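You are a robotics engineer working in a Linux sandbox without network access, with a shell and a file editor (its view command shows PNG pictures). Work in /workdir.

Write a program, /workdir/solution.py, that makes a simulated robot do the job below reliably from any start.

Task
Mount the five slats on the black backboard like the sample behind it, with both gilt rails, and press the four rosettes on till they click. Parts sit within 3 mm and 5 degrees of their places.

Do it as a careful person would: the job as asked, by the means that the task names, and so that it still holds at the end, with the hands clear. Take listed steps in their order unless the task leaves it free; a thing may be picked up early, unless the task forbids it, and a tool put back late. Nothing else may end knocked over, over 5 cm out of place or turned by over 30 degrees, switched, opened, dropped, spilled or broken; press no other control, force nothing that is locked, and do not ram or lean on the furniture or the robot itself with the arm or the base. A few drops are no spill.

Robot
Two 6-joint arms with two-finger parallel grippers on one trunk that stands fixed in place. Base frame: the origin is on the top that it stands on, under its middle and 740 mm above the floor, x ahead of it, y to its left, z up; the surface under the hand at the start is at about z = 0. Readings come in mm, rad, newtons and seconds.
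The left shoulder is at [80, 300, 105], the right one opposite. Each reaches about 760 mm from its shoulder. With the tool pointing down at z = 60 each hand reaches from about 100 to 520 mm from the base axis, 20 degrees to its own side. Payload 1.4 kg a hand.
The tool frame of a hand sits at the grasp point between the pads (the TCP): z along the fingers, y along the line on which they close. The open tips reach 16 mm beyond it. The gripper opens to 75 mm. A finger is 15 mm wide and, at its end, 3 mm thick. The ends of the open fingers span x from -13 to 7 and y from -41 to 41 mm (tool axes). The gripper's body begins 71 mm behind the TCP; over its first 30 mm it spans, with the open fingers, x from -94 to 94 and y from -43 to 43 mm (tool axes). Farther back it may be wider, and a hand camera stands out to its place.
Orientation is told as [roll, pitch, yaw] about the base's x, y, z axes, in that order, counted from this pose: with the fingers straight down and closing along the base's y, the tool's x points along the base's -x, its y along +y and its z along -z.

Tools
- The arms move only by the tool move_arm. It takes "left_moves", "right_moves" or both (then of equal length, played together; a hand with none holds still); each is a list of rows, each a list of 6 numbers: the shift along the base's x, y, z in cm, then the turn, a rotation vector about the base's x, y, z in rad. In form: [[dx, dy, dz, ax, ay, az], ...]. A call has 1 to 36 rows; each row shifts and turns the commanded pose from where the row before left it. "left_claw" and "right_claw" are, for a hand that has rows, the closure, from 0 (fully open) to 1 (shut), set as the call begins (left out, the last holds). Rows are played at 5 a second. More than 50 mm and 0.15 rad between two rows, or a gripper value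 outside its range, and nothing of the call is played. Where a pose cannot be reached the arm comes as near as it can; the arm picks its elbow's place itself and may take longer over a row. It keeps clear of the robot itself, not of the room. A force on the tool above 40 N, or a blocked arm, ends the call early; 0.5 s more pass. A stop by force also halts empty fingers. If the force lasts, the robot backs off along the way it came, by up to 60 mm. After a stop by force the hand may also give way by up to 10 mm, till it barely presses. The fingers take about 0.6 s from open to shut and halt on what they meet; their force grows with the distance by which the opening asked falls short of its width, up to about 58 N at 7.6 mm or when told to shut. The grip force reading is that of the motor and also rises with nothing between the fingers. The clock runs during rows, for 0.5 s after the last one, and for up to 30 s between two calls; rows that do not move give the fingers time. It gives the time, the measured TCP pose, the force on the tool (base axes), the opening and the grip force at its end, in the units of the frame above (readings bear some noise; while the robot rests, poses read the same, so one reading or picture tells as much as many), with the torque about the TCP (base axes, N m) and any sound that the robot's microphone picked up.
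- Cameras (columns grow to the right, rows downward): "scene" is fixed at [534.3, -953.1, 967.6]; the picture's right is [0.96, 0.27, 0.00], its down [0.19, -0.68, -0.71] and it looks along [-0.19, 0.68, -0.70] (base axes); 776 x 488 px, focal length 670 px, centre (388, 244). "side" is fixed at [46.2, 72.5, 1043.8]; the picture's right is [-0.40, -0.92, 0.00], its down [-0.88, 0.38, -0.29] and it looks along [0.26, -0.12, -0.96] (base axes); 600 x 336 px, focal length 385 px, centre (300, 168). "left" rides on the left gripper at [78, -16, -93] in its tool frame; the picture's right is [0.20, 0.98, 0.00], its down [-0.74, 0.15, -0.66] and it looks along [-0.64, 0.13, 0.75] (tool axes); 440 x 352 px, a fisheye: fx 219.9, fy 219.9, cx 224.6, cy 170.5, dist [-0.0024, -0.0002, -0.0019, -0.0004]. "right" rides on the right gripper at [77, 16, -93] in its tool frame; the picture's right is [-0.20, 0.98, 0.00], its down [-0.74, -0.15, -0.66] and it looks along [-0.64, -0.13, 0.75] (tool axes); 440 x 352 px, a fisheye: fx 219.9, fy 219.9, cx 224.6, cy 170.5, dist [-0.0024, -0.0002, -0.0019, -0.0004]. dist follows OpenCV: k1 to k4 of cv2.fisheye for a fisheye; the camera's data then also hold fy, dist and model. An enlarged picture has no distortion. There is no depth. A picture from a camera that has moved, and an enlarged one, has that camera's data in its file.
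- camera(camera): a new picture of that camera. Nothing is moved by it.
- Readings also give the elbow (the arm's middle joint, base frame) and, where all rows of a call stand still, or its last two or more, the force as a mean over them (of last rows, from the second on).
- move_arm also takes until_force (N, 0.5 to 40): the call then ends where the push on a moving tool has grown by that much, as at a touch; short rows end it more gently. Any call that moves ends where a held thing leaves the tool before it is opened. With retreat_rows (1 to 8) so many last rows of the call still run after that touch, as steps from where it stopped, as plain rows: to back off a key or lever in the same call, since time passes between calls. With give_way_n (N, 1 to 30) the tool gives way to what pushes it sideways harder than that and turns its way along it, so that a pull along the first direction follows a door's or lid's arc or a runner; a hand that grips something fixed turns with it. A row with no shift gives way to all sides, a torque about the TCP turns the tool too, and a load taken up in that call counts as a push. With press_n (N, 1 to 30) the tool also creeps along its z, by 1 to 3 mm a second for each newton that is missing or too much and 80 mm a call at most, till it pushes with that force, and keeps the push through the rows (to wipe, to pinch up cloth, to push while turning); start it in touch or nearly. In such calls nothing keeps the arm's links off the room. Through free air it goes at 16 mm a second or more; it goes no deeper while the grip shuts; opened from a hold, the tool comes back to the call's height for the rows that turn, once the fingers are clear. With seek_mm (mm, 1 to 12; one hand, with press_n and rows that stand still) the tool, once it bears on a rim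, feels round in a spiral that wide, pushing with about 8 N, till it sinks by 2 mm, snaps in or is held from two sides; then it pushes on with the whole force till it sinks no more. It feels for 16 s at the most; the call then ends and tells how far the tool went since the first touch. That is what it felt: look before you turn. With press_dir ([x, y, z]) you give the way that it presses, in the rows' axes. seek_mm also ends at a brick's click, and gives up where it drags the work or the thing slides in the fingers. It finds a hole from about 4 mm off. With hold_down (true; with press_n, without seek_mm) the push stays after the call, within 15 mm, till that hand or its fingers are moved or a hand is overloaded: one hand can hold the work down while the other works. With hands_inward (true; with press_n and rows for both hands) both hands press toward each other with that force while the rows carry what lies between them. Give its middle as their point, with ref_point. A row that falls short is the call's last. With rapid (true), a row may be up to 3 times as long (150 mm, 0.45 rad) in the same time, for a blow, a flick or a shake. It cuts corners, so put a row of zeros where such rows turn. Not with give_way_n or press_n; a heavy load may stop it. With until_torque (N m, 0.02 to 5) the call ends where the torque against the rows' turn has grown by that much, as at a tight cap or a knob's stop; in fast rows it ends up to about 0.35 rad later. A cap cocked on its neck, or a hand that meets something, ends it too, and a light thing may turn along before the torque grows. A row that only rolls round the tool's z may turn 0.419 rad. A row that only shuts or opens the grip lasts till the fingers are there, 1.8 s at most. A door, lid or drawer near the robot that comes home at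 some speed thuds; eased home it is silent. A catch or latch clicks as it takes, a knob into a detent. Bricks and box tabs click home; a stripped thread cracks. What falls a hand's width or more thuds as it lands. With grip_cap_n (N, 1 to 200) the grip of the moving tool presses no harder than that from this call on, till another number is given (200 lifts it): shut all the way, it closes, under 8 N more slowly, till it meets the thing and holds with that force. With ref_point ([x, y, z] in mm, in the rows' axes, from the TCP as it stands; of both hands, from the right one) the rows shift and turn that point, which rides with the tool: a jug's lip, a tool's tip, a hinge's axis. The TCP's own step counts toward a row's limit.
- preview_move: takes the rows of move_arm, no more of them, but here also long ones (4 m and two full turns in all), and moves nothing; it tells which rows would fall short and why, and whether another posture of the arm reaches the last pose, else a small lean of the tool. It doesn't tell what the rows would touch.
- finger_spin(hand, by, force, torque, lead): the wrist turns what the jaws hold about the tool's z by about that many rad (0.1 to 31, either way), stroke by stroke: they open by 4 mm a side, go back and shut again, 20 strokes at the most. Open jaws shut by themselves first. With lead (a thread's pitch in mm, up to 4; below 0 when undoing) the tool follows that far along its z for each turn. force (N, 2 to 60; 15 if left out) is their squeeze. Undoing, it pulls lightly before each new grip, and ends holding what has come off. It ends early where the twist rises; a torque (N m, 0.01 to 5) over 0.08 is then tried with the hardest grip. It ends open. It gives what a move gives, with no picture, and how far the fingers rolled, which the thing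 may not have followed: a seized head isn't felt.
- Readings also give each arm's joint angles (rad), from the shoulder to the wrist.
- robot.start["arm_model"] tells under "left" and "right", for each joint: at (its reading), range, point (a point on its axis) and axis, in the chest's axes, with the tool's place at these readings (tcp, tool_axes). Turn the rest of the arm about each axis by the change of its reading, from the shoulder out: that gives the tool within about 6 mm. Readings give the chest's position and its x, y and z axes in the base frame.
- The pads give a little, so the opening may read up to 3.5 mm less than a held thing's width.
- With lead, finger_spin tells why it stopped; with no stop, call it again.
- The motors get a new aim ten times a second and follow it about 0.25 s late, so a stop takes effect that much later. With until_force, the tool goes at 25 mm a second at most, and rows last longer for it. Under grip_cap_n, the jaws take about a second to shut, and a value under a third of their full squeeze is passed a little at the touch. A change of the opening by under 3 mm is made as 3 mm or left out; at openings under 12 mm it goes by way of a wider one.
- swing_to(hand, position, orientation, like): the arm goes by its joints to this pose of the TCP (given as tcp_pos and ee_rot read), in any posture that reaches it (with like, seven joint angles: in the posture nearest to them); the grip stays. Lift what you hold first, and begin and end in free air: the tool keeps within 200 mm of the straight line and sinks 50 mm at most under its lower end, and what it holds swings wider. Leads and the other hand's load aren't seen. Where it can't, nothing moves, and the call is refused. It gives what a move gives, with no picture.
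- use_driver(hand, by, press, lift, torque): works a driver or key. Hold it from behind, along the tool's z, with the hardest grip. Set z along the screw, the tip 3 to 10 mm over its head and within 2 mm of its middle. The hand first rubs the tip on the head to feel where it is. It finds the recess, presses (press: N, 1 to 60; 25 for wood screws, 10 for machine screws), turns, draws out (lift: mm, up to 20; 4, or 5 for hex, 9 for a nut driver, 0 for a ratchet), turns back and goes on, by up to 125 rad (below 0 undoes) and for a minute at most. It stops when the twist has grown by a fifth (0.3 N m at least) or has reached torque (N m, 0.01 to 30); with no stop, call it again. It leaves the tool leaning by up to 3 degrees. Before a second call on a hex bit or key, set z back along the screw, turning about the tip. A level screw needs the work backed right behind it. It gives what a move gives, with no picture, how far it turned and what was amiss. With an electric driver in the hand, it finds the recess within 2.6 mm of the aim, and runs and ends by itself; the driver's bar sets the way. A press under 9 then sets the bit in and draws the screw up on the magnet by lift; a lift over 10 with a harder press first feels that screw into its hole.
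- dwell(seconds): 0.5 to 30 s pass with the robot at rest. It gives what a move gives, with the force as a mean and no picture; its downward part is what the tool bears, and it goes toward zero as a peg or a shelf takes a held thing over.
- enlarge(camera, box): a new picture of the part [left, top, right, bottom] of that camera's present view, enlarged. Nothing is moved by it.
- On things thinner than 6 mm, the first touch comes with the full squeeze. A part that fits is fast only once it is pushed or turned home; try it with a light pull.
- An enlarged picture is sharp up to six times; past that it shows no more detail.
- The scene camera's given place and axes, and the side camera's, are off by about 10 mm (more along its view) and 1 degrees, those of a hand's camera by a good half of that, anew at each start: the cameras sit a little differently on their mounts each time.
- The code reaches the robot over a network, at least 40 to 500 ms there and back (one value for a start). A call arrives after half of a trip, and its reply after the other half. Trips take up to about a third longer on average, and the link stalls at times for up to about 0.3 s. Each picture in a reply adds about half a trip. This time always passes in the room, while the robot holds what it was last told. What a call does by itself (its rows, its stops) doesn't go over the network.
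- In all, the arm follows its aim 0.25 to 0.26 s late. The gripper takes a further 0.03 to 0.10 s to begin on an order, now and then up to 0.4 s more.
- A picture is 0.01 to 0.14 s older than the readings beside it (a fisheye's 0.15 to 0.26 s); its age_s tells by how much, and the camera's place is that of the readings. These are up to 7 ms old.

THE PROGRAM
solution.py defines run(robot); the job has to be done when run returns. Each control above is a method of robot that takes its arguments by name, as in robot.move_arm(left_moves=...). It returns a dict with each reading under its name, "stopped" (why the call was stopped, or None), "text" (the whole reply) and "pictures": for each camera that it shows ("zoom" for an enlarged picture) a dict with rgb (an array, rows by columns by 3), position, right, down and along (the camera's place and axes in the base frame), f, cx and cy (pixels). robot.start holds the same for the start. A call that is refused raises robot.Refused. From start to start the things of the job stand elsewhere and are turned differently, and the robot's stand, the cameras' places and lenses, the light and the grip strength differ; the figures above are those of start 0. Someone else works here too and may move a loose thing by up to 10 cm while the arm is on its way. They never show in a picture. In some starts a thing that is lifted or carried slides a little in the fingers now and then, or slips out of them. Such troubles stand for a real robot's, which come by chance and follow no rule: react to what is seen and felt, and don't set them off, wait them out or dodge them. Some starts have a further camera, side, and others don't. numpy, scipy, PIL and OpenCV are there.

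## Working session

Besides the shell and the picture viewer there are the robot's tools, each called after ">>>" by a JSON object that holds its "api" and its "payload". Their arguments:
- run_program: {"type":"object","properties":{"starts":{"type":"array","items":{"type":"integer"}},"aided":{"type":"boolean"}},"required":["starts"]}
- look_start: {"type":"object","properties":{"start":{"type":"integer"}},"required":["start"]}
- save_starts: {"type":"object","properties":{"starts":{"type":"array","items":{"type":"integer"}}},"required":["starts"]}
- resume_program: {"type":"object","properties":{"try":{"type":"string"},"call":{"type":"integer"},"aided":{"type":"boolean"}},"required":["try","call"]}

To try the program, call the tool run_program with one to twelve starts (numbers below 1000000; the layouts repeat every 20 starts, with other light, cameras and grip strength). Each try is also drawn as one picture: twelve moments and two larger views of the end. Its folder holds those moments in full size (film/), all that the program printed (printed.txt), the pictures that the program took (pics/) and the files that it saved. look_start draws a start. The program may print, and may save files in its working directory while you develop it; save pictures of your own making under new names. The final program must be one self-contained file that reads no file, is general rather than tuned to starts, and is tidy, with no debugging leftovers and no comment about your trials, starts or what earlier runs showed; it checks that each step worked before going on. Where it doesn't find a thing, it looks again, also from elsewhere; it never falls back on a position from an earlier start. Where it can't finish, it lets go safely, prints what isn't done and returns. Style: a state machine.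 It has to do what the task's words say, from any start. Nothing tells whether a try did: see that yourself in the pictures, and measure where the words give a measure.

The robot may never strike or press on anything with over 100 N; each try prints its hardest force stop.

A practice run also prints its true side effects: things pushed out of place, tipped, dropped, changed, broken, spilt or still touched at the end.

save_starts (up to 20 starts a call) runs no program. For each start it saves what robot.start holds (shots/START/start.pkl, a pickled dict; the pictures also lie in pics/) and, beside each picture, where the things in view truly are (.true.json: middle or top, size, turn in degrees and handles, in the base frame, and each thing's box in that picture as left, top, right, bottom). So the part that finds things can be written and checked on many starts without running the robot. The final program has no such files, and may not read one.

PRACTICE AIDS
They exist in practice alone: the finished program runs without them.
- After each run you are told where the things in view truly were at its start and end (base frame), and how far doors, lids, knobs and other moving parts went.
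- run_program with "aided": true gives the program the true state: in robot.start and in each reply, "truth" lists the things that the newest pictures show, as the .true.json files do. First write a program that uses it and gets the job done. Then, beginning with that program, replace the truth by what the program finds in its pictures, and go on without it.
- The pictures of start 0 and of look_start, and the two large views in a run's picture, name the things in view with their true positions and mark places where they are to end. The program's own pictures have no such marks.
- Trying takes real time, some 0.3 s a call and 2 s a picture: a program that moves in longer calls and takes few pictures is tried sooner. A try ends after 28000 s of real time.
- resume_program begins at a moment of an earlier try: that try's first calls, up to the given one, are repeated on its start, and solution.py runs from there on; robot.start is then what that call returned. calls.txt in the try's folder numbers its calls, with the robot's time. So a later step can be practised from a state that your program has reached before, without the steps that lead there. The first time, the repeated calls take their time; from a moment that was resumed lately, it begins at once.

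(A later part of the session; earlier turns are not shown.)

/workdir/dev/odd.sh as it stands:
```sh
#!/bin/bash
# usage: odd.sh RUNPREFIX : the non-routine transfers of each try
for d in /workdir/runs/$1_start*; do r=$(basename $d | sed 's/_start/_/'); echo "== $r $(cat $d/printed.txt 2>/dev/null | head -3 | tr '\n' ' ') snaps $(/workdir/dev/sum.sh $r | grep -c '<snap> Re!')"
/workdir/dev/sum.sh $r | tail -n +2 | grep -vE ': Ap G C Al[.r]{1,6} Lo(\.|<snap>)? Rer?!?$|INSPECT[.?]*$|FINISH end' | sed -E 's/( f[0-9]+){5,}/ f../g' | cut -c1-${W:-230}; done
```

>>> {"api": "run_program", "payload": {"starts": [1600,1623,1645,1666,1687,1709,1731,1753,1774,1798]}}

```text
start 1600: the program ran to its end; ended at 1062 s after 420 calls; force stops 0; side effects: none; picture: runs/035_start1600/film.png
truly, at the start (base frame, mm): small red slat middle [317.0, -336.0, 6.0], turned -104.0 degrees; small blue slat middle [337.0, 212.0, 6.0], turned -89.0 degrees; small purple slat middle [267.0, -232.0, 6.0], turned -91.0 degrees; small green slat middle [233.0, 364.0, 6.0], turned -82.0 degrees; small orange slat middle [333.0, 279.0, 6.0], turned -88.0 degrees; gilt rail middle [501.0, 207.0, 6.0], turned -90.0 degrees; gilt rail middle [487.0, -235.0, 6.0], turned -89.0 degrees; red rosette middle [458.0, 292.0, 9.0], turned 106.0 degrees; red rosette middle [567.0, 257.0, 9.0], turned 118.0 degrees; red rosette middle [600.0, -219.0, 9.0], turned 73.0 degrees; red rosette middle [537.0, -351.0, 9.0], turned 88.0 degrees; medium butterfly key middle [369.0, -427.0, 11.0], turned -86.0 degrees; brass thumb nut middle [464.0, -428.0, 8.0], turned 90.0 degrees; large butterfly key middle [264.0, -427.0, 11.0], turned -95.0 degrees; brass thumb nut middle [464.0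, -491.0, 8.0], turned 90.0 degrees; pale batten middle [314.0, -493.0, 9.0], turned -89.0 degrees
truly, at the end (base frame, mm): small red slat middle [317.0, 97.0, 26.0], turned -90.0 degrees; small blue slat middle [322.0, 43.0, 26.0], turned -90.0 degrees; small purple slat middle [327.0, -11.0, 26.0], turned -90.0 degrees; small green slat middle [322.0, -65.0, 26.0], turned -90.0 degrees; small orange slat middle [316.0, -119.0, 26.0], turned -90.0 degrees; gilt rail middle [249.0, -11.0, 38.0], turned -90.0 degrees; gilt rail middle [344.0, -12.0, 38.0], turned -90.0 degrees; red rosette middle [344.0, 136.0, 53.0], turned -135.0 degrees; red rosette middle [248.0, -160.0, 53.0], turned 57.0 degrees; red rosette middle [343.0, -160.0, 53.0], turned -31.0 degrees; red rosette middle [249.0, 136.0, 53.0], turned 148.0 degrees; large butterfly key middle [264.0, -427.0, 11.0], turned -95.0 degrees; medium butterfly key middle [369.0, -427.0, 11.0], turned -86.0 degrees; pale batten middle [314.0, -493.0, 9.0], turned -89.0 degrees; brass thumb nut middle [464.0, -428.0, 8.0], turned 90.0 degrees; brass thumb nut middle [464.0, -491.0, 8.0], turned 90.0 degrees

start 1623: the program ran to its end; ended at 1045 s after 389 calls; force stops 0; side effects: none; picture: runs/035_start1623/film.png
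truly, at the start (base frame, mm): small red slat middle [285.0, -323.0, 6.0], turned -93.0 degrees; small blue slat middle [327.0, 220.0, 6.0], turned -92.0 degrees; small purple slat middle [278.0, -237.0, 6.0], turned -92.0 degrees; small green slat middle [392.0, 365.0, 6.0], turned 90.0 degrees; small orange slat middle [278.0, 284.0, 6.0], turned -90.0 degrees; gilt rail middle [498.0, 166.0, 6.0], turned -90.0 degrees; gilt rail middle [491.0, -206.0, 6.0], turned -84.0 degrees; red rosette middle [549.0, 189.0, 9.0], turned 26.0 degrees; red rosette middle [549.0, 320.0, 9.0], turned -129.0 degrees; red rosette middle [554.0, -241.0, 9.0], turned 98.0 degrees; red rosette middle [434.0, -346.0, 9.0], turned 87.0 degrees; medium butterfly key middle [369.0, -427.0, 11.0], turned -86.0 degrees; brass thumb nut middle [464.0, -428.0, 8.0], turned 90.0 degrees; large butterfly key middle [264.0, -427.0, 11.0], turned -95.0 degrees; brass thumb nut middle [464.0, -491.0, 8.0], turned 90.0 degrees; pale batten middle [314.0, -493.0, 9.0], turned -89.0 degrees
truly, at the end (base frame, mm): small red slat middle [317.0, 96.0, 26.0], turned -90.0 degrees; small blue slat middle [323.0, 42.0, 26.0], turned -90.0 degrees; small purple slat middle [327.0, -12.0, 26.0], turned -90.0 degrees; small green slat middle [323.0, -66.0, 26.0], turned -90.0 degrees; small orange slat middle [317.0, -120.0, 26.0], turned -90.0 degrees; gilt rail middle [345.0, -12.0, 38.0], turned -90.0 degrees; gilt rail middle [249.0, -13.0, 38.0], turned -90.0 degrees; red rosette middle [344.0, 136.0, 53.0], turned -6.0 degrees; red rosette middle [249.0, -160.0, 53.0], turned 152.0 degrees; red rosette middle [249.0, 136.0, 53.0], turned 159.0 degrees; red rosette middle [344.0, -160.0,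 53.0], turned 87.0 degrees; large butterfly key middle [264.0, -427.0, 11.0], turned -95.0 degrees; medium butterfly key middle [369.0, -427.0, 11.0], turned -86.0 degrees; pale batten middle [314.0, -493.0, 9.0], turned -89.0 degrees; brass thumb nut middle [464.0, -428.0, 8.0], turned 90.0 degrees; brass thumb nut middle [464.0, -491.0, 8.0], turned 90.0 degrees

start 1645: the program ran to its end; ended at 1086 s after 433 calls; force stops 0; side effects: none; picture: runs/035_start1645/film.png
truly, at the start (base frame, mm): small red slat middle [260.0, -332.0, 6.0], turned -101.0 degrees; small blue slat middle [316.0, 217.0, 6.0], turned -91.0 degrees; small purple slat middle [340.0, -231.0, 6.0], turned -93.0 degrees; small green slat middle [311.0, 373.0, 6.0], turned -86.0 degrees; small orange slat middle [342.0, 295.0, 6.0], turned -93.0 degrees; gilt rail middle [494.0, 176.0, 6.0], turned -90.0 degrees; gilt rail middle [486.0, -223.0, 6.0], turned -96.0 degrees; red rosette middle [622.0, 206.0, 9.0], turned 112.0 degrees; red rosette middle [557.0, 274.0, 9.0], turned 112.0 degrees; red rosette middle [559.0, -223.0, 9.0], turned 119.0 degrees; red rosette middle [632.0, -232.0, 9.0], turned 161.0 degrees; medium butterfly key middle [369.0, -427.0, 11.0], turned -86.0 degrees; brass thumb nut middle [464.0, -428.0, 8.0], turned 90.0 degrees; large butterfly key middle [264.0, -427.0, 11.0], turned -95.0 degrees; brass thumb nut middle [464.0, -491.0, 8.0], turned 90.0 degrees; pale batten middle [314.0, -493.0, 9.0], turned -89.0 degrees
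truly, at the end (base frame, mm): small red slat middle [317.0, 96.0, 26.0], turned -90.0 degrees; small blue slat middle [323.0, 42.0, 26.0], turned -90.0 degrees; small purple slat middle [327.0, -12.0, 26.0], turned -90.0 degrees; small green slat middle [323.0, -65.0, 26.0], turned -90.0 degrees; small orange slat middle [317.0, -120.0, 26.0], turned -90.0 degrees; gilt rail middle [344.0, -12.0, 38.0], turned -90.0 degrees; gilt rail middle [249.0, -12.0, 38.0], turned -90.0 degrees; red rosette middle [344.0, 136.0, 53.0], turned 106.0 degrees; red rosette middle [249.0, -160.0, 53.0], turned 48.0 degrees; red rosette middle [344.0, -160.0, 53.0], turned 103.0 degrees; red rosette middle [249.0, 136.0, 53.0], turned -123.0 degrees; large butterfly key middle [264.0, -427.0, 11.0], turned -95.0 degrees; medium butterfly key middle [369.0, -427.0, 11.0], turned -86.0 degrees; pale batten middle [314.0, -493.0, 9.0], turned -89.0 degrees; brass thumb nut middle [464.0, -428.0, 8.0], turned 90.0 degrees; brass thumb nut middle [464.0, -491.0, 8.0], turned 90.0 degrees

start 1666: the program ran to its end; ended at 948 s after 402 calls; force stops 0; side effects: none; picture: runs/035_start1666/film.png
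truly, at the start (base frame, mm): small red slat middle [283.0, -384.0, 6.0], turned -90.0 degrees; small blue slat middle [290.0, 159.0, 6.0], turned -92.0 degrees; small purple slat middle [270.0, -286.0, 6.0], turned -86.0 degrees; small green slat middle [310.0, 317.0, 6.0], turned -89.0 degrees; small orange slat middle [320.0, 246.0, 6.0], turned -90.0 degrees; gilt rail middle [475.0, 158.0, 6.0], turned -88.0 degrees; gilt rail middle [486.0, -230.0, 6.0], turned -88.0 degrees; red rosette middle [553.0, 195.0, 9.0], turned 36.0 degrees; red rosette middle [552.0, 258.0, 9.0], turned -27.0 degrees; red rosette middle [576.0, -274.0, 9.0], turned 80.0 degrees; red rosette middle [441.0, -293.0, 9.0], turned 111.0 degrees; medium butterfly key middle [369.0, -477.0, 11.0], turned -86.0 degrees; brass thumb nut middle [464.0, -478.0, 8.0], turned 90.0 degrees; large butterfly key middle [264.0, -477.0, 11.0], turned -95.0 degrees; black backboard middle [329.0, -62.0, 29.0], turned -90.0 degrees; brass thumb nut middle [464.0, -541.0, 8.0], turned 90.0 degrees
truly, at the end (base frame, mm): small red slat middle [316.0, 47.0, 26.0], turned -90.0 degrees; small blue slat middle [323.0, -8.0, 26.0], turned -90.0 degrees; small purple slat middle [327.0, -62.0, 26.0], turned -90.0 degrees; small green slat middle [323.0, -116.0, 26.0], turned -90.0 degrees; small orange slat middle [317.0, -169.0, 26.0], turned -90.0 degrees; gilt rail middle [249.0, -62.0, 38.0], turned -90.0 degrees; gilt rail middle [344.0, -61.0, 38.0], turned -90.0 degrees; red rosette middle [344.0, 86.0, 53.0], turned 38.0 degrees; red rosette middle [249.0, 86.0, 53.0], turned -27.0 degrees; red rosette middle [249.0, -210.0, 53.0], turned 76.0 degrees; red rosette middle [344.0, -210.0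, 53.0], turned 110.0 degrees; large butterfly key middle [264.0, -477.0, 11.0], turned -95.0 degrees; medium butterfly key middle [369.0, -477.0, 11.0], turned -86.0 degrees; pale batten middle [314.0, -543.0, 9.0], turned -89.0 degrees; brass thumb nut middle [464.0, -478.0, 8.0], turned 90.0 degrees; brass thumb nut middle [464.0, -541.0, 8.0], turned 90.0 degrees

start 1687: the program ran to its end; ended at 1837 s after 660 calls; force stops 0; side effects: none; picture: runs/035_start1687/film.png
truly, at the start (base frame, mm): small red slat middle [272.0, -250.0, 6.0], turned -77.0 degrees; small blue slat middle [330.0, 312.0, 6.0], turned -99.0 degrees; small purple slat middle [263.0, -139.0, 6.0], turned -81.0 degrees; small green slat middle [310.0, 452.0, 6.0], turned -93.0 degrees; small orange slat middle [312.0, 388.0, 6.0], turned -92.0 degrees; gilt rail middle [512.0, 253.0, 6.0], turned -91.0 degrees; gilt rail middle [484.0, -95.0, 6.0], turned -93.0 degrees; red rosette middle [599.0, 321.0, 9.0], turned 94.0 degrees; red rosette middle [657.0, 289.0, 9.0], turned 83.0 degrees; red rosette middle [608.0, -143.0, 9.0], turned -37.0 degrees; red rosette middle [535.0, -174.0, 9.0], turned 74.0 degrees; medium butterfly key middle [369.0, -327.0, 11.0], turned -86.0 degrees; brass thumb nut middle [464.0, -328.0, 8.0], turned 90.0 degrees; brass thumb nut middle [464.0, -391.0, 8.0], turned 90.0 degrees; pale batten middle [314.0, -393.0, 9.0], turned -89.0 degrees; large butterfly key middle [264.0, -327.0, 11.0], turned -95.0 degrees
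truly, at the end (base frame, mm): small red slat middle [317.0, 196.0, 26.0], turned -90.0 degrees; small blue slat middle [323.0, 142.0, 26.0], turned -90.0 degrees; small purple slat middle [327.0, 88.0, 26.0], turned -90.0 degrees; small green slat middle [323.0, 34.0, 26.0], turned -90.0 degrees; small orange slat middle [318.0, -20.0, 26.0], turned -89.0 degrees; gilt rail middle [250.0, 87.0, 38.0], turned -90.0 degrees; gilt rail middle [345.0, 87.0, 38.0], turned -90.0 degrees; red rosette middle [250.0, -61.0, 53.0], turned 34.0 degrees; red rosette middle [249.0, 235.0, 53.0], turned 84.0 degrees; red rosette middle [344.0, 236.0, 53.0], turned 110.0 degrees; red rosette middle [345.0, -60.0, 53.0], turned 74.0 degrees; large butterfly key middle [264.0, -327.0, 11.0], turned -95.0 degrees; medium butterfly key middle [369.0, -327.0, 11.0], turned -86.0 degrees; pale batten middle [314.0, -393.0, 9.0], turned -89.0 degrees; brass thumb nut middle [464.0, -328.0, 8.0], turned 90.0 degrees; brass thumb nut middle [464.0, -391.0, 8.0], turned 90.0 degrees

start 1709: the program ran to its end; ended at 1104 s after 433 calls; force stops 0; side effects: none; picture: runs/035_start1709/film.png
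truly, at the start (base frame, mm): small red slat middle [244.0, -192.0, 6.0], turned -84.0 degrees; small blue slat middle [262.0, 306.0, 6.0], turned -95.0 degrees; small purple slat middle [364.0, -121.0, 6.0], turned -93.0 degrees; small green slat middle [288.0, 474.0, 6.0], turned -93.0 degrees; small orange slat middle [352.0, 386.0, 6.0], turned -90.0 degrees; gilt rail middle [505.0, 292.0, 6.0], turned -88.0 degrees; gilt rail middle [495.0, -83.0, 6.0], turned -90.0 degrees; red rosette middle [618.0, 306.0, 9.0], turned -172.0 degrees; red rosette middle [551.0, 390.0, 9.0], turned 88.0 degrees; red rosette middle [621.0, -134.0, 9.0], turned 83.0 degrees; red rosette middle [589.0, -231.0, 9.0], turned 89.0 degrees; medium butterfly key middle [369.0, -327.0, 11.0], turned -86.0 degrees; brass thumb nut middle [464.0, -328.0, 8.0], turned 90.0 degrees; brass thumb nut middle [464.0, -391.0, 8.0], turned 90.0 degrees; pale batten middle [314.0, -393.0, 9.0], turned -89.0 degrees; large butterfly key middle [264.0, -327.0, 11.0], turned -95.0 degrees
truly, at the end (base frame, mm): small red slat middle [317.0, 196.0, 26.0], turned -90.0 degrees; small blue slat middle [323.0, 142.0, 26.0], turned -90.0 degrees; small purple slat middle [327.0, 88.0, 26.0], turned -90.0 degrees; small green slat middle [323.0, 34.0, 26.0], turned -90.0 degrees; small orange slat middle [317.0, -20.0, 26.0], turned -90.0 degrees; gilt rail middle [250.0, 88.0, 38.0], turned -90.0 degrees; gilt rail middle [344.0, 87.0, 38.0], turned -90.0 degrees; red rosette middle [344.0, 236.0, 53.0], turned -171.0 degrees; red rosette middle [344.0, -60.0, 53.0], turned 28.0 degrees; red rosette middle [249.0, 236.0, 53.0], turned -148.0 degrees; red rosette middle [249.0, -60.0, 53.0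], turned 134.0 degrees; large butterfly key middle [264.0, -327.0, 11.0], turned -95.0 degrees; medium butterfly key middle [369.0, -327.0, 11.0], turned -86.0 degrees; pale batten middle [314.0, -393.0, 9.0], turned -89.0 degrees; brass thumb nut middle [464.0, -328.0, 8.0], turned 90.0 degrees; brass thumb nut middle [464.0, -391.0, 8.0], turned 90.0 degrees

start 1731: the program ran to its end; ended at 1114 s after 424 calls; force stops 0; side effects: none; picture: runs/035_start1731/film.png
truly, at the start (base frame, mm): small red slat middle [375.0, -314.0, 6.0], turned -77.0 degrees; small blue slat middle [349.0, 224.0, 6.0], turned -94.0 degrees; small purple slat middle [368.0, -231.0, 6.0], turned -92.0 degrees; small green slat middle [309.0, 369.0, 6.0], turned 102.0 degrees; small orange slat middle [312.0, 288.0, 6.0], turned -92.0 degrees; gilt rail middle [481.0, 165.0, 6.0], turned -87.0 degrees; gilt rail middle [512.0, -233.0, 6.0], turned -89.0 degrees; red rosette middle [532.0, 190.0, 9.0], turned 122.0 degrees; red rosette middle [559.0, 311.0, 9.0], turned 87.0 degrees; red rosette middle [594.0, -256.0, 9.0], turned 92.0 degrees; red rosette middle [659.0, -255.0, 9.0], turned 63.0 degrees; medium butterfly key middle [369.0, -427.0, 11.0], turned -86.0 degrees; brass thumb nut middle [464.0, -428.0, 8.0], turned 90.0 degrees; large butterfly key middle [264.0, -427.0, 11.0], turned -95.0 degrees; brass thumb nut middle [464.0, -491.0, 8.0], turned 90.0 degrees; pale batten middle [314.0, -493.0, 9.0], turned -89.0 degrees
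truly, at the end (base frame, mm): small red slat middle [316.0, 96.0, 26.0], turned -90.0 degrees; small blue slat middle [323.0, 42.0, 26.0], turned -90.0 degrees; small purple slat middle [327.0, -12.0, 26.0], turned -90.0 degrees; small green slat middle [323.0, -67.0, 26.0], turned -90.0 degrees; small orange slat middle [316.0, -120.0, 26.0], turned -90.0 degrees; gilt rail middle [248.0, -12.0, 38.0], turned -90.0 degrees; gilt rail middle [344.0, -13.0, 38.0], turned -90.0 degrees; red rosette middle [249.0, 136.0, 53.0], turned 121.0 degrees; red rosette middle [344.0, 136.0, 53.0], turned 87.0 degrees; red rosette middle [248.0, -160.0, 53.0], turned -177.0 degrees; red rosette middle [343.0, -160.0, 53.0], turned -40.0 degrees; large butterfly key middle [264.0, -427.0, 11.0], turned -95.0 degrees; medium butterfly key middle [369.0, -427.0, 11.0], turned -86.0 degrees; pale batten middle [314.0, -493.0, 9.0], turned -89.0 degrees; brass thumb nut middle [464.0, -428.0, 8.0], turned 90.0 degrees; brass thumb nut middle [464.0, -491.0, 8.0], turned 90.0 degrees

start 1753: the program ran to its end; ended at 940 s after 385 calls; force stops 0; side effects: none; picture: runs/035_start1753/film.png
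truly, at the start (base frame, mm): small red slat middle [212.0, -209.0, 6.0], turned -89.0 degrees; small blue slat middle [344.0, 298.0, 6.0], turned -89.0 degrees; small purple slat middle [324.0, -137.0, 6.0], turned -92.0 degrees; small green slat middle [321.0, 449.0, 6.0], turned -91.0 degrees; small orange slat middle [242.0, 377.0, 6.0], turned -87.0 degrees; gilt rail middle [513.0, 290.0, 6.0], turned -90.0 degrees; gilt rail middle [498.0, -134.0, 6.0], turned -93.0 degrees; red rosette middle [631.0, 294.0, 9.0], turned 83.0 degrees; red rosette middle [447.0, 383.0, 9.0], turned 88.0 degrees; red rosette middle [591.0, -140.0, 9.0], turned 66.0 degrees; red rosette middle [565.0, -219.0, 9.0], turned 91.0 degrees; medium butterfly key middle [369.0, -327.0, 11.0], turned -86.0 degrees; brass thumb nut middle [464.0, -328.0, 8.0], turned 90.0 degrees; brass thumb nut middle [464.0, -391.0, 8.0], turned 90.0 degrees; pale batten middle [314.0, -393.0, 9.0], turned -89.0 degrees; large butterfly key middle [264.0, -327.0, 11.0], turned -95.0 degrees
truly, at the end (base frame, mm): small red slat middle [317.0, 197.0, 26.0], turned -90.0 degrees; small blue slat middle [323.0, 142.0, 26.0], turned -90.0 degrees; small purple slat middle [326.0, 89.0, 26.0], turned -90.0 degrees; small green slat middle [323.0, 34.0, 26.0], turned -90.0 degrees; small orange slat middle [317.0, -20.0, 26.0], turned -90.0 degrees; gilt rail middle [344.0, 88.0, 38.0], turned -90.0 degrees; gilt rail middle [250.0, 89.0, 38.0], turned -90.0 degrees; red rosette middle [249.0, 236.0, 53.0], turned 100.0 degrees; red rosette middle [344.0, 236.0, 53.0], turned 88.0 degrees; red rosette middle [249.0, -60.0, 53.0], turned 69.0 degrees; red rosette middle [344.0, -60.0, 53.0],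 turned 93.0 degrees; large butterfly key middle [264.0, -327.0, 11.0], turned -95.0 degrees; medium butterfly key middle [369.0, -327.0, 11.0], turned -86.0 degrees; pale batten middle [314.0, -393.0, 9.0], turned -89.0 degrees; brass thumb nut middle [464.0, -328.0, 8.0], turned 90.0 degrees; brass thumb nut middle [464.0, -391.0, 8.0], turned 90.0 degrees

start 1774: the program ran to its end; ended at 1132 s after 459 calls; force stops 0; side effects: none; picture: runs/035_start1774/film.png
truly, at the start (base frame, mm): small red slat middle [305.0, -318.0, 6.0], turned -90.0 degrees; small blue slat middle [322.0, 202.0, 6.0], turned -87.0 degrees; small purple slat middle [324.0, -230.0, 6.0], turned -86.0 degrees; small green slat middle [261.0, 370.0, 6.0], turned -83.0 degrees; small orange slat middle [362.0, 297.0, 6.0], turned -92.0 degrees; gilt rail middle [498.0, 223.0, 6.0], turned -93.0 degrees; gilt rail middle [480.0, -189.0, 6.0], turned -90.0 degrees; red rosette middle [600.0, 237.0, 9.0], turned -144.0 degrees; red rosette middle [640.0, 186.0, 9.0], turned 102.0 degrees; red rosette middle [586.0, -228.0, 9.0], turned -129.0 degrees; red rosette middle [542.0, -280.0, 9.0], turned 60.0 degrees; medium butterfly key middle [369.0, -427.0, 11.0], turned -86.0 degrees; brass thumb nut middle [464.0, -428.0, 8.0], turned 90.0 degrees; large butterfly key middle [264.0, -427.0, 11.0], turned -95.0 degrees; brass thumb nut middle [464.0, -491.0, 8.0], turned 90.0 degrees; pale batten middle [314.0, -493.0, 9.0], turned -89.0 degrees
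truly, at the end (base frame, mm): small red slat middle [317.0, 97.0, 26.0], turned -90.0 degrees; small blue slat middle [323.0, 42.0, 26.0], turned -90.0 degrees; small purple slat middle [327.0, -12.0, 26.0], turned -90.0 degrees; small green slat middle [323.0, -66.0, 26.0], turned -90.0 degrees; small orange slat middle [317.0, -120.0, 26.0], turned -90.0 degrees; gilt rail middle [249.0, -11.0, 38.0], turned -90.0 degrees; gilt rail middle [343.0, -13.0, 38.0], turned -90.0 degrees; red rosette middle [344.0, 136.0, 53.0], turned -133.0 degrees; red rosette middle [343.0, -160.0, 53.0], turned 39.0 degrees; red rosette middle [248.0, -160.0, 53.0], turned 90.0 degrees; red rosette middle [249.0, 136.0, 53.0], turned 135.0 degrees; large butterfly key middle [264.0, -427.0, 11.0], turned -95.0 degrees; medium butterfly key middle [369.0, -427.0, 11.0], turned -86.0 degrees; pale batten middle [314.0, -493.0, 9.0], turned -89.0 degrees; brass thumb nut middle [464.0, -428.0, 8.0], turned 90.0 degrees; brass thumb nut middle [464.0, -491.0, 8.0], turned 90.0 degrees

start 1798: the program ran to its end; ended at 1016 s after 412 calls; force stops 0; side effects: none; picture: runs/035_start1798/film.png
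truly, at the start (base frame, mm): small red slat middle [298.0, -224.0, 6.0], turned -78.0 degrees; small blue slat middle [270.0, 303.0, 6.0], turned -97.0 degrees; small purple slat middle [292.0, -137.0, 6.0], turned -96.0 degrees; small green slat middle [294.0, 472.0, 6.0], turned -92.0 degrees; small orange slat middle [252.0, 391.0, 6.0], turned -101.0 degrees; gilt rail middle [492.0, 246.0, 6.0], turned -88.0 degrees; gilt rail middle [491.0, -120.0, 6.0], turned -95.0 degrees; red rosette middle [610.0, 300.0, 9.0], turned 108.0 degrees; red rosette middle [589.0, 368.0, 9.0], turned 119.0 degrees; red rosette middle [436.0, -134.0, 9.0], turned 92.0 degrees; red rosette middle [570.0, -191.0, 9.0], turned 51.0 degrees; medium butterfly key middle [369.0, -327.0, 11.0], turned -86.0 degrees; brass thumb nut middle [464.0, -328.0, 8.0], turned 90.0 degrees; brass thumb nut middle [464.0, -391.0, 8.0], turned 90.0 degrees; pale batten middle [314.0, -393.0, 9.0], turned -89.0 degrees; large butterfly key middle [264.0, -327.0, 11.0], turned -95.0 degrees
truly, at the end (base frame, mm): small red slat middle [317.0, 196.0, 26.0], turned -89.0 degrees; small blue slat middle [323.0, 142.0, 26.0], turned -90.0 degrees; small purple slat middle [327.0, 88.0, 26.0], turned -90.0 degrees; small green slat middle [323.0, 34.0, 26.0], turned -90.0 degrees; small orange slat middle [317.0, -20.0, 26.0], turned -89.0 degrees; gilt rail middle [344.0, 89.0, 38.0], turned -90.0 degrees; gilt rail middle [249.0, 88.0, 38.0], turned -90.0 degrees; red rosette middle [249.0, 236.0, 53.0], turned 108.0 degrees; red rosette middle [344.0, 236.0, 53.0], turned 118.0 degrees; red rosette middle [249.0, -60.0, 53.0], turned 166.0 degrees; red rosette middle [344.0, -60.0, 53.0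], turned 37.0 degrees; large butterfly key middle [264.0, -327.0, 11.0], turned -95.0 degrees; medium butterfly key middle [369.0, -327.0, 11.0], turned -86.0 degrees; pale batten middle [314.0, -393.0, 9.0], turned -89.0 degrees; brass thumb nut middle [464.0, -328.0, 8.0], turned 90.0 degrees; brass thumb nut middle [464.0, -391.0, 8.0], turned 90.0 degrees
```

```bash
cd /workdir && dev/odd.sh 035 2>&1 | cut -c1-200 | head -120
```

```text
== 035_1600  snaps 4
378 rosette R(109,-234 y-30 l-0)->(48,-148 y-75) c0.5: Ap G C Al.. Lo. C Al.. Lo<snap> Re!
== 035_1623  snaps 4
112 blue L(11,237 y0 l-0)->(0,54 y0) c3.2: Ap?? SEARCH f60 f36
== 035_1645  snaps 4
152 purple R(23,-217 y-6 l-0)->(0,0 y0) c3.2: Ap?? SEARCH f..
== 035_1666  snaps 4
231 gilt R(192,-227 y93 l-0)->(48,0 y90) c0.1: Ap
== 035_1687  snaps 4
267 rosette L(296,233 y0 l20)->(-48,-148 y-60) c7.3: Ap G C Al.. Lo. C Al.. Lo. C Al...... Lo<snap> Re!
377 SEARCH f..
420 SEARCH f..
465 SEARCH f..
510 SEARCH f..
555 SEARCH f..
600 rosette L(329,212 y-15 l44)->(110,235 y0)~ c8.7: Ap
== 035_1709  snaps 4
== 035_1731  snaps 4
243 rosette L(237,206 y90 l-20)->(-48,148 y45) c3.0: Ap
387 rosette R(172,-260 y90 l-0)->(48,-148 y-15) c0.1: Ap G C Al... Lo. Pr<snap> Re!
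== 035_1753  snaps 4
== 035_1774  snaps 4
169 gilt L(211,320 y-93 l-0)->(-48,0 y-90) c0.1: Ap G C Al...... Lo. C Al...... Lo. Re!
246 gilt R(176,-229 y90 l10)->(48,0 y90) c3.4: Ap
285 rosette R(224,-274 y45 l20)->(-48,148 y60) c2.0: Ap? SEARCH f97
313 rosette R(260,-223 y0 l20)->(48,-148 y0) c5.4: Ap? SEARCH f95
== 035_1798  snaps 4
161 purple L(-32,-226 y-6 l20)->(0,0 y0) c6.2: Ap G C Al.... Lo. C Al... Lo. Re!
```

```bash
cd /workdir && cat dev/odd.sh; cat dev/sum.sh; cat dev/tr.sh; ls runs | tail -15
```

```text
#!/bin/bash
# usage: odd.sh RUNPREFIX : the non-routine transfers of each try
for d in /workdir/runs/$1_start*; do r=$(basename $d | sed 's/_start/_/'); echo "== $r $(cat $d/printed.txt 2>/dev/null | head -3 | tr '\n' ' ') snaps $(/workdir/dev/sum.sh $r | grep -c '<snap> Re!')"
/workdir/dev/sum.sh $r | tail -n +2 | grep -vE ': Ap G C Al[.r]{1,6} Lo(\.|<snap>)? Rer?!?$|INSPECT[.?]*$|FINISH end' | sed -E 's/( f[0-9]+){5,}/ f../g' | cut -c1-${W:-230}; done
#!/bin/bash
# usage: sum.sh RUN : one line per transfer
f=$(ls -d /workdir/runs/${1/_/_start}* | head -1)/trace.txt
python - $f <<'P'
import sys,re
out=[];cur=''
for l in open(sys.argv[1]):
    m=re.match(r'\[(\d+) (\d+)s\] (.*)',l.rstrip())
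    if not m: out.append(l.rstrip()); continue
    i,t,s=m.groups(); s=re.sub(r'\s+',' ',s.replace('array','')).strip()
    w=s.split(' ')[0]
    if w=='CHOOSE':
        out.append(cur);cur=f'{i}'
    elif w=='plan':
        n=re.findall(r'-?\d+\.?\d*',s)
        name=s.split(' ')[1]
        cur+=f' {name} NONE' if 'None' in s else f" {name} {'L' if 'left' in s else 'R'}({float(n[0]):.0f},{float(n[1]):.0f} y{float(n[3]):.0f} l{float(n[4]):.0f})->({float(n[6]):.0f},{float(n[7]):.0f} y{float(n[12]):.0f}){'' if 'True' in s else '~'} c{n[-1]}:"
    elif w.isupper(): cur+=' '+{'APPROACH':'Ap','GRASP':'G','CARRY':'C','ALIGN':'Al','LOWER':'Lo','PRESS':'Pr','RELEASE':'Re'}.get(w,w)
    elif w=='note': cur+='!' if 'SEATED' in s else ''
    elif w=='find': cur+=' f'+s.split('=')[-1]
    elif w=='measure' and 'None' in s: cur+='?'
    elif w=='register' and 'False' in s: cur+='r'
    elif w=='board' and 'False' in s: cur+=' B?'
    elif w=='sample': cur+=' '+s[7:].replace("'",'')
    elif w=='misses': cur+='.'
    elif w=='mv':
        h=re.findall(r'heard: ([a-z, ]+)',s)
        if h: cur+='<'+h[0].strip()+'>'
        if re.search('stopped|reach|short',s) and 'sank' not in s: cur+='{'+s[s.rfind(']')+1:][:90]+'}' if 'first touch' not in s else '{'+s[s.find('first touch')+12:][:110]+'}'
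    elif w=='Traceback': out.append(s)
out.append(cur+f' end {t}s');print('\n'.join(o for o in out if o))
P
#!/bin/bash
# usage: tr.sh RUN from to [pattern]: compact trace
f=$(ls -d /workdir/runs/${1/_/_start}* | head -1)/trace.txt
grep -v '  fit' $f | awk -v a=$2 -v b=$3 '{i=substr($1,2)+0; if(i>=a&&i<=b)print}' | grep -E "${4:-.}" | sed -E 's/ +/ /g; s/array//g; s/\[ /[/g; s/ \]/]/g; s/^\[([0-9]+) [0-9]+s\]/\1/; s/\{\} //; s/(left|right)_claw/c/; s/([0-9]\.[0-9])[0-9]+/\1/g; s/stops so far.*N//' | cut -c1-${W:-170}
033_start1461
033_start1492
033_start1516
034_start1541
034_start1572
035_start1600
035_start1623
035_start1645
035_start1666
035_start1687
035_start1709
035_start1731
035_start1753
035_start1774
035_start1798
```

```bash
cd /workdir && dev/sum.sh 035_1687 | sed -E 's/( f[0-9]+){8,}/ f../g' | cut -c1-220; W=200 dev/tr.sh 035_1687 330 425 | head -150
```

```text
 SURVEY [red, blue, purple, green, orange] [243.9 -1.09 0. 0. 0. 0.09] f..
58 red R(-37,-343 y12 l-0)->(0,-81 y0)~ c0.1: Ap G C Al.. Lo Re
74 red L(7,-82 y0 l20)->(0,108 y0) c2.2: Ap G C Al.. Lo. Re!
96 orange L(-2,303 y0 l20)->(0,-108 y0) c2.2: Ap G C Al.. Lo. Re!
113 blue L(17,230 y-6 l-0)->(0,54 y0) c3.0: Ap G C Al.. Lo. Re!
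130 green L(-4,368 y-6 l-0)->(0,-54 y0) c3.4: Ap G C Al.. Lo. Re!
148 purple R(-57,-233 y6 l10)->(0,0 y0) c5.1: Ap G C Al.. Lo. Re!
165 INSPECT.....
169 gilt L(216,263 y-90 l10)->(-48,0 y-90) c4.7: Ap G C Al... Lo. Re!
205 gilt R(180,-272 y87 l10)->(48,0 y90) c1.1: Ap G C Al... Lo. Re!
239 INSPECT..
243 rosette R(232,-266 y0 l20)->(48,-148 y0) c2.1: Ap G C Al... Lo<snap> Re!
267 rosette L(296,233 y0 l20)->(-48,-148 y-60) c7.3: Ap G C Al.. Lo. C Al.. Lo. C Al...... Lo<snap> Re!
329 rosette R(300,-233 y0 l37)->(195,0 y75)~ c4.3: Ap G C Al.. Lo Re
354 rosette L(195,5 y-75 l20)->(48,148 y0) c2.0: Ap G C Al.. Lo<snap> Re!
377 SEARCH f..
420 SEARCH f..
465 SEARCH f..
510 SEARCH f..
555 SEARCH f..
600 rosette L(329,212 y-15 l44)->(110,235 y0)~ c8.7: Ap
606 rosette L(352,206 y-30 l48)->(110,235 y-0)~ c23.5: Ap G C Al.. Lo Re
630 rosette L(106,235 y30 l-0)->(-48,148 y0) c0.0: Ap G C Al.... Lo<snap> Re!
657 INSPECT....
659 FINISH end 1837s
330 mv l 30 [297.7, 498.6, 108.6] w 31.6 F [-0.1, -0.6, -0.3] 
331 mv r 36 {'c': 0.5} [584.8, -141.1, 51.7] w 35.2 F None 
332 mv r 6 {'c': 0.5} [585.9, -141.6, 53.8] w 35.2 F [2.4, 1.0, 0.5] 
334 measure rosette [310.6 -234.6 -2.0 -0.0 -0. -7.6] d [0.7 -1.7 -2.0 -0.0 -0. -7.6] sup [85, 79, 86]
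334 note rosette loose
334 GRASP rosette
335 mv r 26 [603.6, -141.8, 23.4] w 35.2 F [-0.3, -0.1, -0.2] 
337 measure rosette [310.4 -233.6 -1.0 -0.0 0.0 9.7] d [-0.1 0.9 1. -0.0 0.0 9.7] sup [80, 85, 81]
338 mv r 20 [600.9, -140.4, 22.4] w 35.2 F [2.6, 0.8, 1.3] 
340 measure rosette [310.9 -233.7 -1.2 -0.0 0.0 -9.9] d [0.5 -0.0 -0.1 -0.0 -0.0 -9.9] sup [70, 72, 74, 70, 74, 73]
341 mv r 3 {'c': 1.0} [600.9, -140.5, 22.3] w 22.6 F [-0.5, -0.0, 0.1] 
341 CARRY rosette
342 mv r 14 [441.0, -141.6, 90.7] w 22.6 F [2.9, 1.0, 0.1] 
343 mv r 36 [481.9, 69.8, 59.0] w 22.6 F None 
344 mv r 8 [480.8, 70.8, 59.0] w 22.6 F [0.3, 0.4, -0.1] 
344 ALIGN rosette
346 measure rosette [190.0 -12.8 31.6 -1.1 0.2 75.4] d [1. -0.8 -0.3 -1.2 0.2 0.7] sup [73, 71, 70, 77, 77, 74]
346 register True 86 [0.6 -0.3 2.7] [0.1 -0.1 0.]
346 misses [-4.3 -13.0 23.4]
347 mv r 22 [485.2, 84.6, 35.3] w 22.6 F [-3.0, -2.1, -0.5] 
349 measure rosette [192.9 -0.3 8.9 0.6 -0.1 84.6] d [-2.2 0.5 0.8 0.6 -0.2 9.5] sup [86, 88, 81]
349 register True 83 [0.8 -0.5 2.4] [0.0 -0.3 -0.0]
349 misses [-1.0 -0.8 0.4]
349 LOWER rosette
350 mv r 25 [487.6, 85.5, 24.9] w 22.4 F [0.7, 0.1, 0.5] 
350 RELEASE rosette
351 mv r 3 {'c': 0.5} [487.0, 85.7, 25.7] w 32.4 F [-4.0, -2.9, -0.7] 
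352 mv r 8 [482.0, 72.4, 43.7] w 32.4 F [-0.2, 0.3, -1.0] 
353 register True 88 [-0.2 -0.4 2.3] [-0.0 -0.2 -0.0]
354 measure rosette [196.5 -0.7 0.9 0.0 0.0 66.5] d [-0.3 -1.6 0.9 0.0 0.0 -8.5] sup [83, 80, 85]
354 note rosette loose
354 CHOOSE rosette
354 plan rosette ('left', 'pick', ([195.0, 4.8, 19.6]), ([-74.9, 19.9, -0.0]), 'to', ([47.5, 148. , 44. , 0. , 0. , 150.]), ([0., 20., 0.]), True, 2.0)
354 APPROACH rosette
355 mv r 7 [434.5, 67.5, 101.4] w 32.4 F [5.4, 3.6, 1.2] 
356 mv r 25 [304.5, -321.2, 107.1] w 32.4 F [1.8, 0.5, 0.5] 
357 mv l 36 {'c': 0.5} [493.4, 97.8, 58.0] w 34.8 F None 
358 mv l 13 {'c': 0.5} [492.7, 96.4, 54.8] w 34.8 F [0.1, 0.0, 0.1] 
360 measure rosette [196.1 -1.7 -2.8 0.0 -0.0 67.3] d [-1.1 0.1 -3.7 0.0 -0.0 -7.6] sup [91, 90, 91]
360 note rosette loose
360 GRASP rosette
361 mv l 26 [493.7, 86.2, 19.3] w 34.8 F [1.3, -0.1, 0.8] 
363 measure rosette [195.4 -3.1 -2.2 0.0 -0.0 65.9] d [-1.4 0.2 0.5 -0.0 -0.0 -9.1] sup [77, 79, 87]
364 mv l 3 {'c': 1.0} [493.6, 86.0, 19.3] w 22.4 F [2.8, -0.8, 1.3] 
364 CARRY rosette
365 mv l 10 [439.4, 93.8, 86.2] w 22.4 F [0.8, 0.2, -0.5] 
366 mv l 36 [338.7, 233.4, 90.8] w 22.4 F None 
367 mv l 6 [338.9, 234.7, 90.9] w 22.4 F [0.1, -0.2, -0.0] 
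367 ALIGN rosette
369 measure rosette [46.2 149.6 71.3 -0.4 0.3 140.5] d [-0.4 -0.6 -0.4 -0.3 0.5 -9.6] sup [81, 82, 88]
369 register True 63 [-2.6 -1.0 2.2] [0.0 -0.2 -0.0]
369 misses [-3.8 0.6 15.6]
370 mv l 21 [342.7, 233.6, 74.3] w 22.4 F [1.5, -0.2, 0.0] 
372 measure rosette [50.6 148.1 54.2 0. -0.2 141.0] d [-0.6 -0.4 -0.4 -0.2 -0.1 -8.8] sup [80, 76, 86]
372 register True 74 [-3.2 0.0 2.4] [0.1 -0.1 0.2]
372 misses [0.0 0.2 -1.2]
372 LOWER rosette
373 mv l 5 {'press_n': 12, 'press_dir': [0, 0, -1], 'seek_mm': 4} [341.8, 233.4, 62.6] w 22.4 F [-0.5, 0.3, 7.0] stopped in row 5 (left hand): it sank and bears again, or is held from two sides; the c
373 RELEASE rosette
374 mv l 3 {'c': 0.5} [341.9, 233.5, 62.4] w 32.4 F [0.4, -0.1, 0.3] 
375 mv l 8 [334.8, 234.5, 87.5] w 32.4 F [0.4, 0.5, -1.5] 
376 register True 77 [-1.3 0.4 1.3] [-0.1 0.1 0.0]
377 measure rosette [47.6 148.1 45.0 0.0 -0.0 140.3] d [-0.0 -0.1 1.0 0.0 -0.0 -9.7] sup [89, 86, 95]
377 note rosette SEATED
377 CHOOSE rosette
377 SEARCH rosette
378 find rosette None likeness=25
379 mv l 12 {'c': 0.0} [298.7, 154.9, 112.4] w 74.8 F [-1.6, 1.4, -1.1] 
380 find rosette [97.8 -223.0 0. 0. 0. 0.] likeness=59
381 mv l 19 [296.4, 499.2, 103.6] w 74.8 F [-0.5, -1.0, -0.7] 
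382 mv r 23 {'c': 0.0} [296.1, 21.8, 115.4] w 74.6 F [-1.4, -2.2, -1.0] 
383 find rosette None likeness=25
384 mv r 19 [299.4, -322.9, 103.0] w 74.6 F [-0.6, 1.4, -0.1] 
385 mv l 28 {'c': 0.0} [187.9, 141.2, 109.8] w 74.8 F [1.6, -0.8, 0.8] 
386 find rosette None likeness=25
387 mv l 24 [297.3, 501.4, 105.2] w 74.8 F [-1.9, -1.8, -1.0] 
388 mv r 28 {'c': 0.0} [183.7, 33.1, 112.1] w 74.6 F [0.2, -0.3, -0.8] 
389 find rosette None likeness=25
390 mv r 24 [301.4, -323.4, 106.4] w 74.6 F [0.7, 0.6, 0.4] 
391 mv l 23 {'c': 0.0} [416.8, 197.6, 101.5] w 74.8 F [-2.7, 1.2, -1.0] 
392 find rosette None likeness=25
393 mv l 18 [297.9, 499.0, 102.9] w 74.8 F [-2.1, -1.9, -1.3] 
394 mv r 23 {'c': 0.0} [417.3, -18.9, 104.1] w 74.6 F [-2.6, -2.1, -1.3] 
395 find rosette None likeness=25
396 mv r 19 [302.7, -322.6, 101.9] w 74.6 F [0.6, 0.7, -0.7] 
397 mv l 13 {'c': 0.0} [321.1, 378.8, 107.9] w 74.8 F [0.6, 0.6, 0.2] 
398 find rosette None likeness=25
399 mv l 9 [294.3, 500.9, 105.0] w 74.8 F [-2.0, -2.2, -1.2] 
400 mv r 13 {'c': 0.0} [318.8, -199.1, 111.5] w 74.6 F [-0.9, -0.8, -0.5] 
401 find rosette None likeness=25
402 mv r 9 [302.3, -322.2, 104.1] w 74.6 F [1.2, 0.4, 1.0] 
403 mv l 14 {'c': 0.0} [206.9, 399.6, 105.2] w 74.8 F [0.8, 1.1, 0.2] 
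404 find rosette None likeness=25
405 mv l 10 [295.0, 498.1, 103.7] w 74.8 F [-2.6, -2.3, -1.6] 
406 mv r 14 {'c': 0.0} [207.8, -221.3, 104.1] w 74.6 F [1.5, -0.0, 0.2] 
407 find rosette None likeness=25
408 mv r 10 [296.1, -322.6, 105.6] w 74.6 F [-1.9, 1.0, -0.8] 
409 mv l 15 {'c': 0.0} [427.3, 390.2, 111.3] w 74.8 F [-3.6, -0.4, -1.1] 
410 find rosette None likeness=25
411 mv l 11 [299.4, 501.3, 101.2] w 74.8 F [2.8, 2.1, 1.2] 
412 mv r 16 {'c': 0.0} [434.6, -210.8, 111.0] w 74.6 F [-2.6, -1.0, -1.2] 
413 find rosette None likeness=25
414 mv r 12 [302.4, -322.4, 102.0] w 74.6 F [0.8, 0.2, 0.3] 
415 mv l 19 {'c': 0.0} [512.7, 388.3, 103.9] w 74.8 F [-4.6, -0.5, -1.7] 
416 find rosette None likeness=25
417 mv l 8 [435.9, 387.2, 97.9] w 74.8 F [3.3, 0.5, 0.3] 
418 mv l 12 [299.0, 500.9, 107.7] w 74.8 F [0.7, -0.2, -0.3] 
419 mv r 19 {'c': 0.0} [515.5, -208.9, 104.6] w 74.6 F [-4.3, -0.3, -1.6] 
420 find rosette None likeness=25
420 CHOOSE rosette
420 SEARCH rosette
421 find rosette None likeness=25
422 mv r 8 [436.7, -211.1, 100.1] w 74.6 F [4.0, 0.4, 1.2] 
423 mv r 12 [305.5, -323.4, 106.3] w 74.6 F [0.6, 0.6, 0.0] 
424 mv l 23 {'c': 0.0} [297.3, 154.6, 110.6] w 74.8 F [-2.0, 1.2, -1.1] 
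425 find rosette [97.8 -223.0 0. 0. 0. 0.] likeness=54
```

```bash
cd /workdir && ls runs/035_start1687 | head -50; wc -l src/*.py
```

```text
calls.txt
film
film.png
job_058_choose.pkl
job_074_choose.pkl
job_096_choose.pkl
job_113_choose.pkl
job_130_choose.pkl
job_148_choose.pkl
job_165_choose.pkl
job_169_choose.pkl
job_205_choose.pkl
job_239_choose.pkl
job_243_choose.pkl
job_267_choose.pkl
job_329_choose.pkl
job_354_choose.pkl
job_377_choose.pkl
job_420_choose.pkl
job_465_choose.pkl
job_510_choose.pkl
job_555_choose.pkl
job_600_choose.pkl
job_606_choose.pkl
job_630_choose.pkl
job_657_choose.pkl
job_659_choose.pkl
log.pkl
ov
pics
printed.txt
solution.py
start.pkl
trace.txt
  133 src/a_geometry.py
  195 src/b_picture.py
  366 src/c_models.py
  253 src/d_arm.py
  332 src/e_seeing.py
  181 src/f_planning.py
  491 src/g_job.py
 1951 total
```

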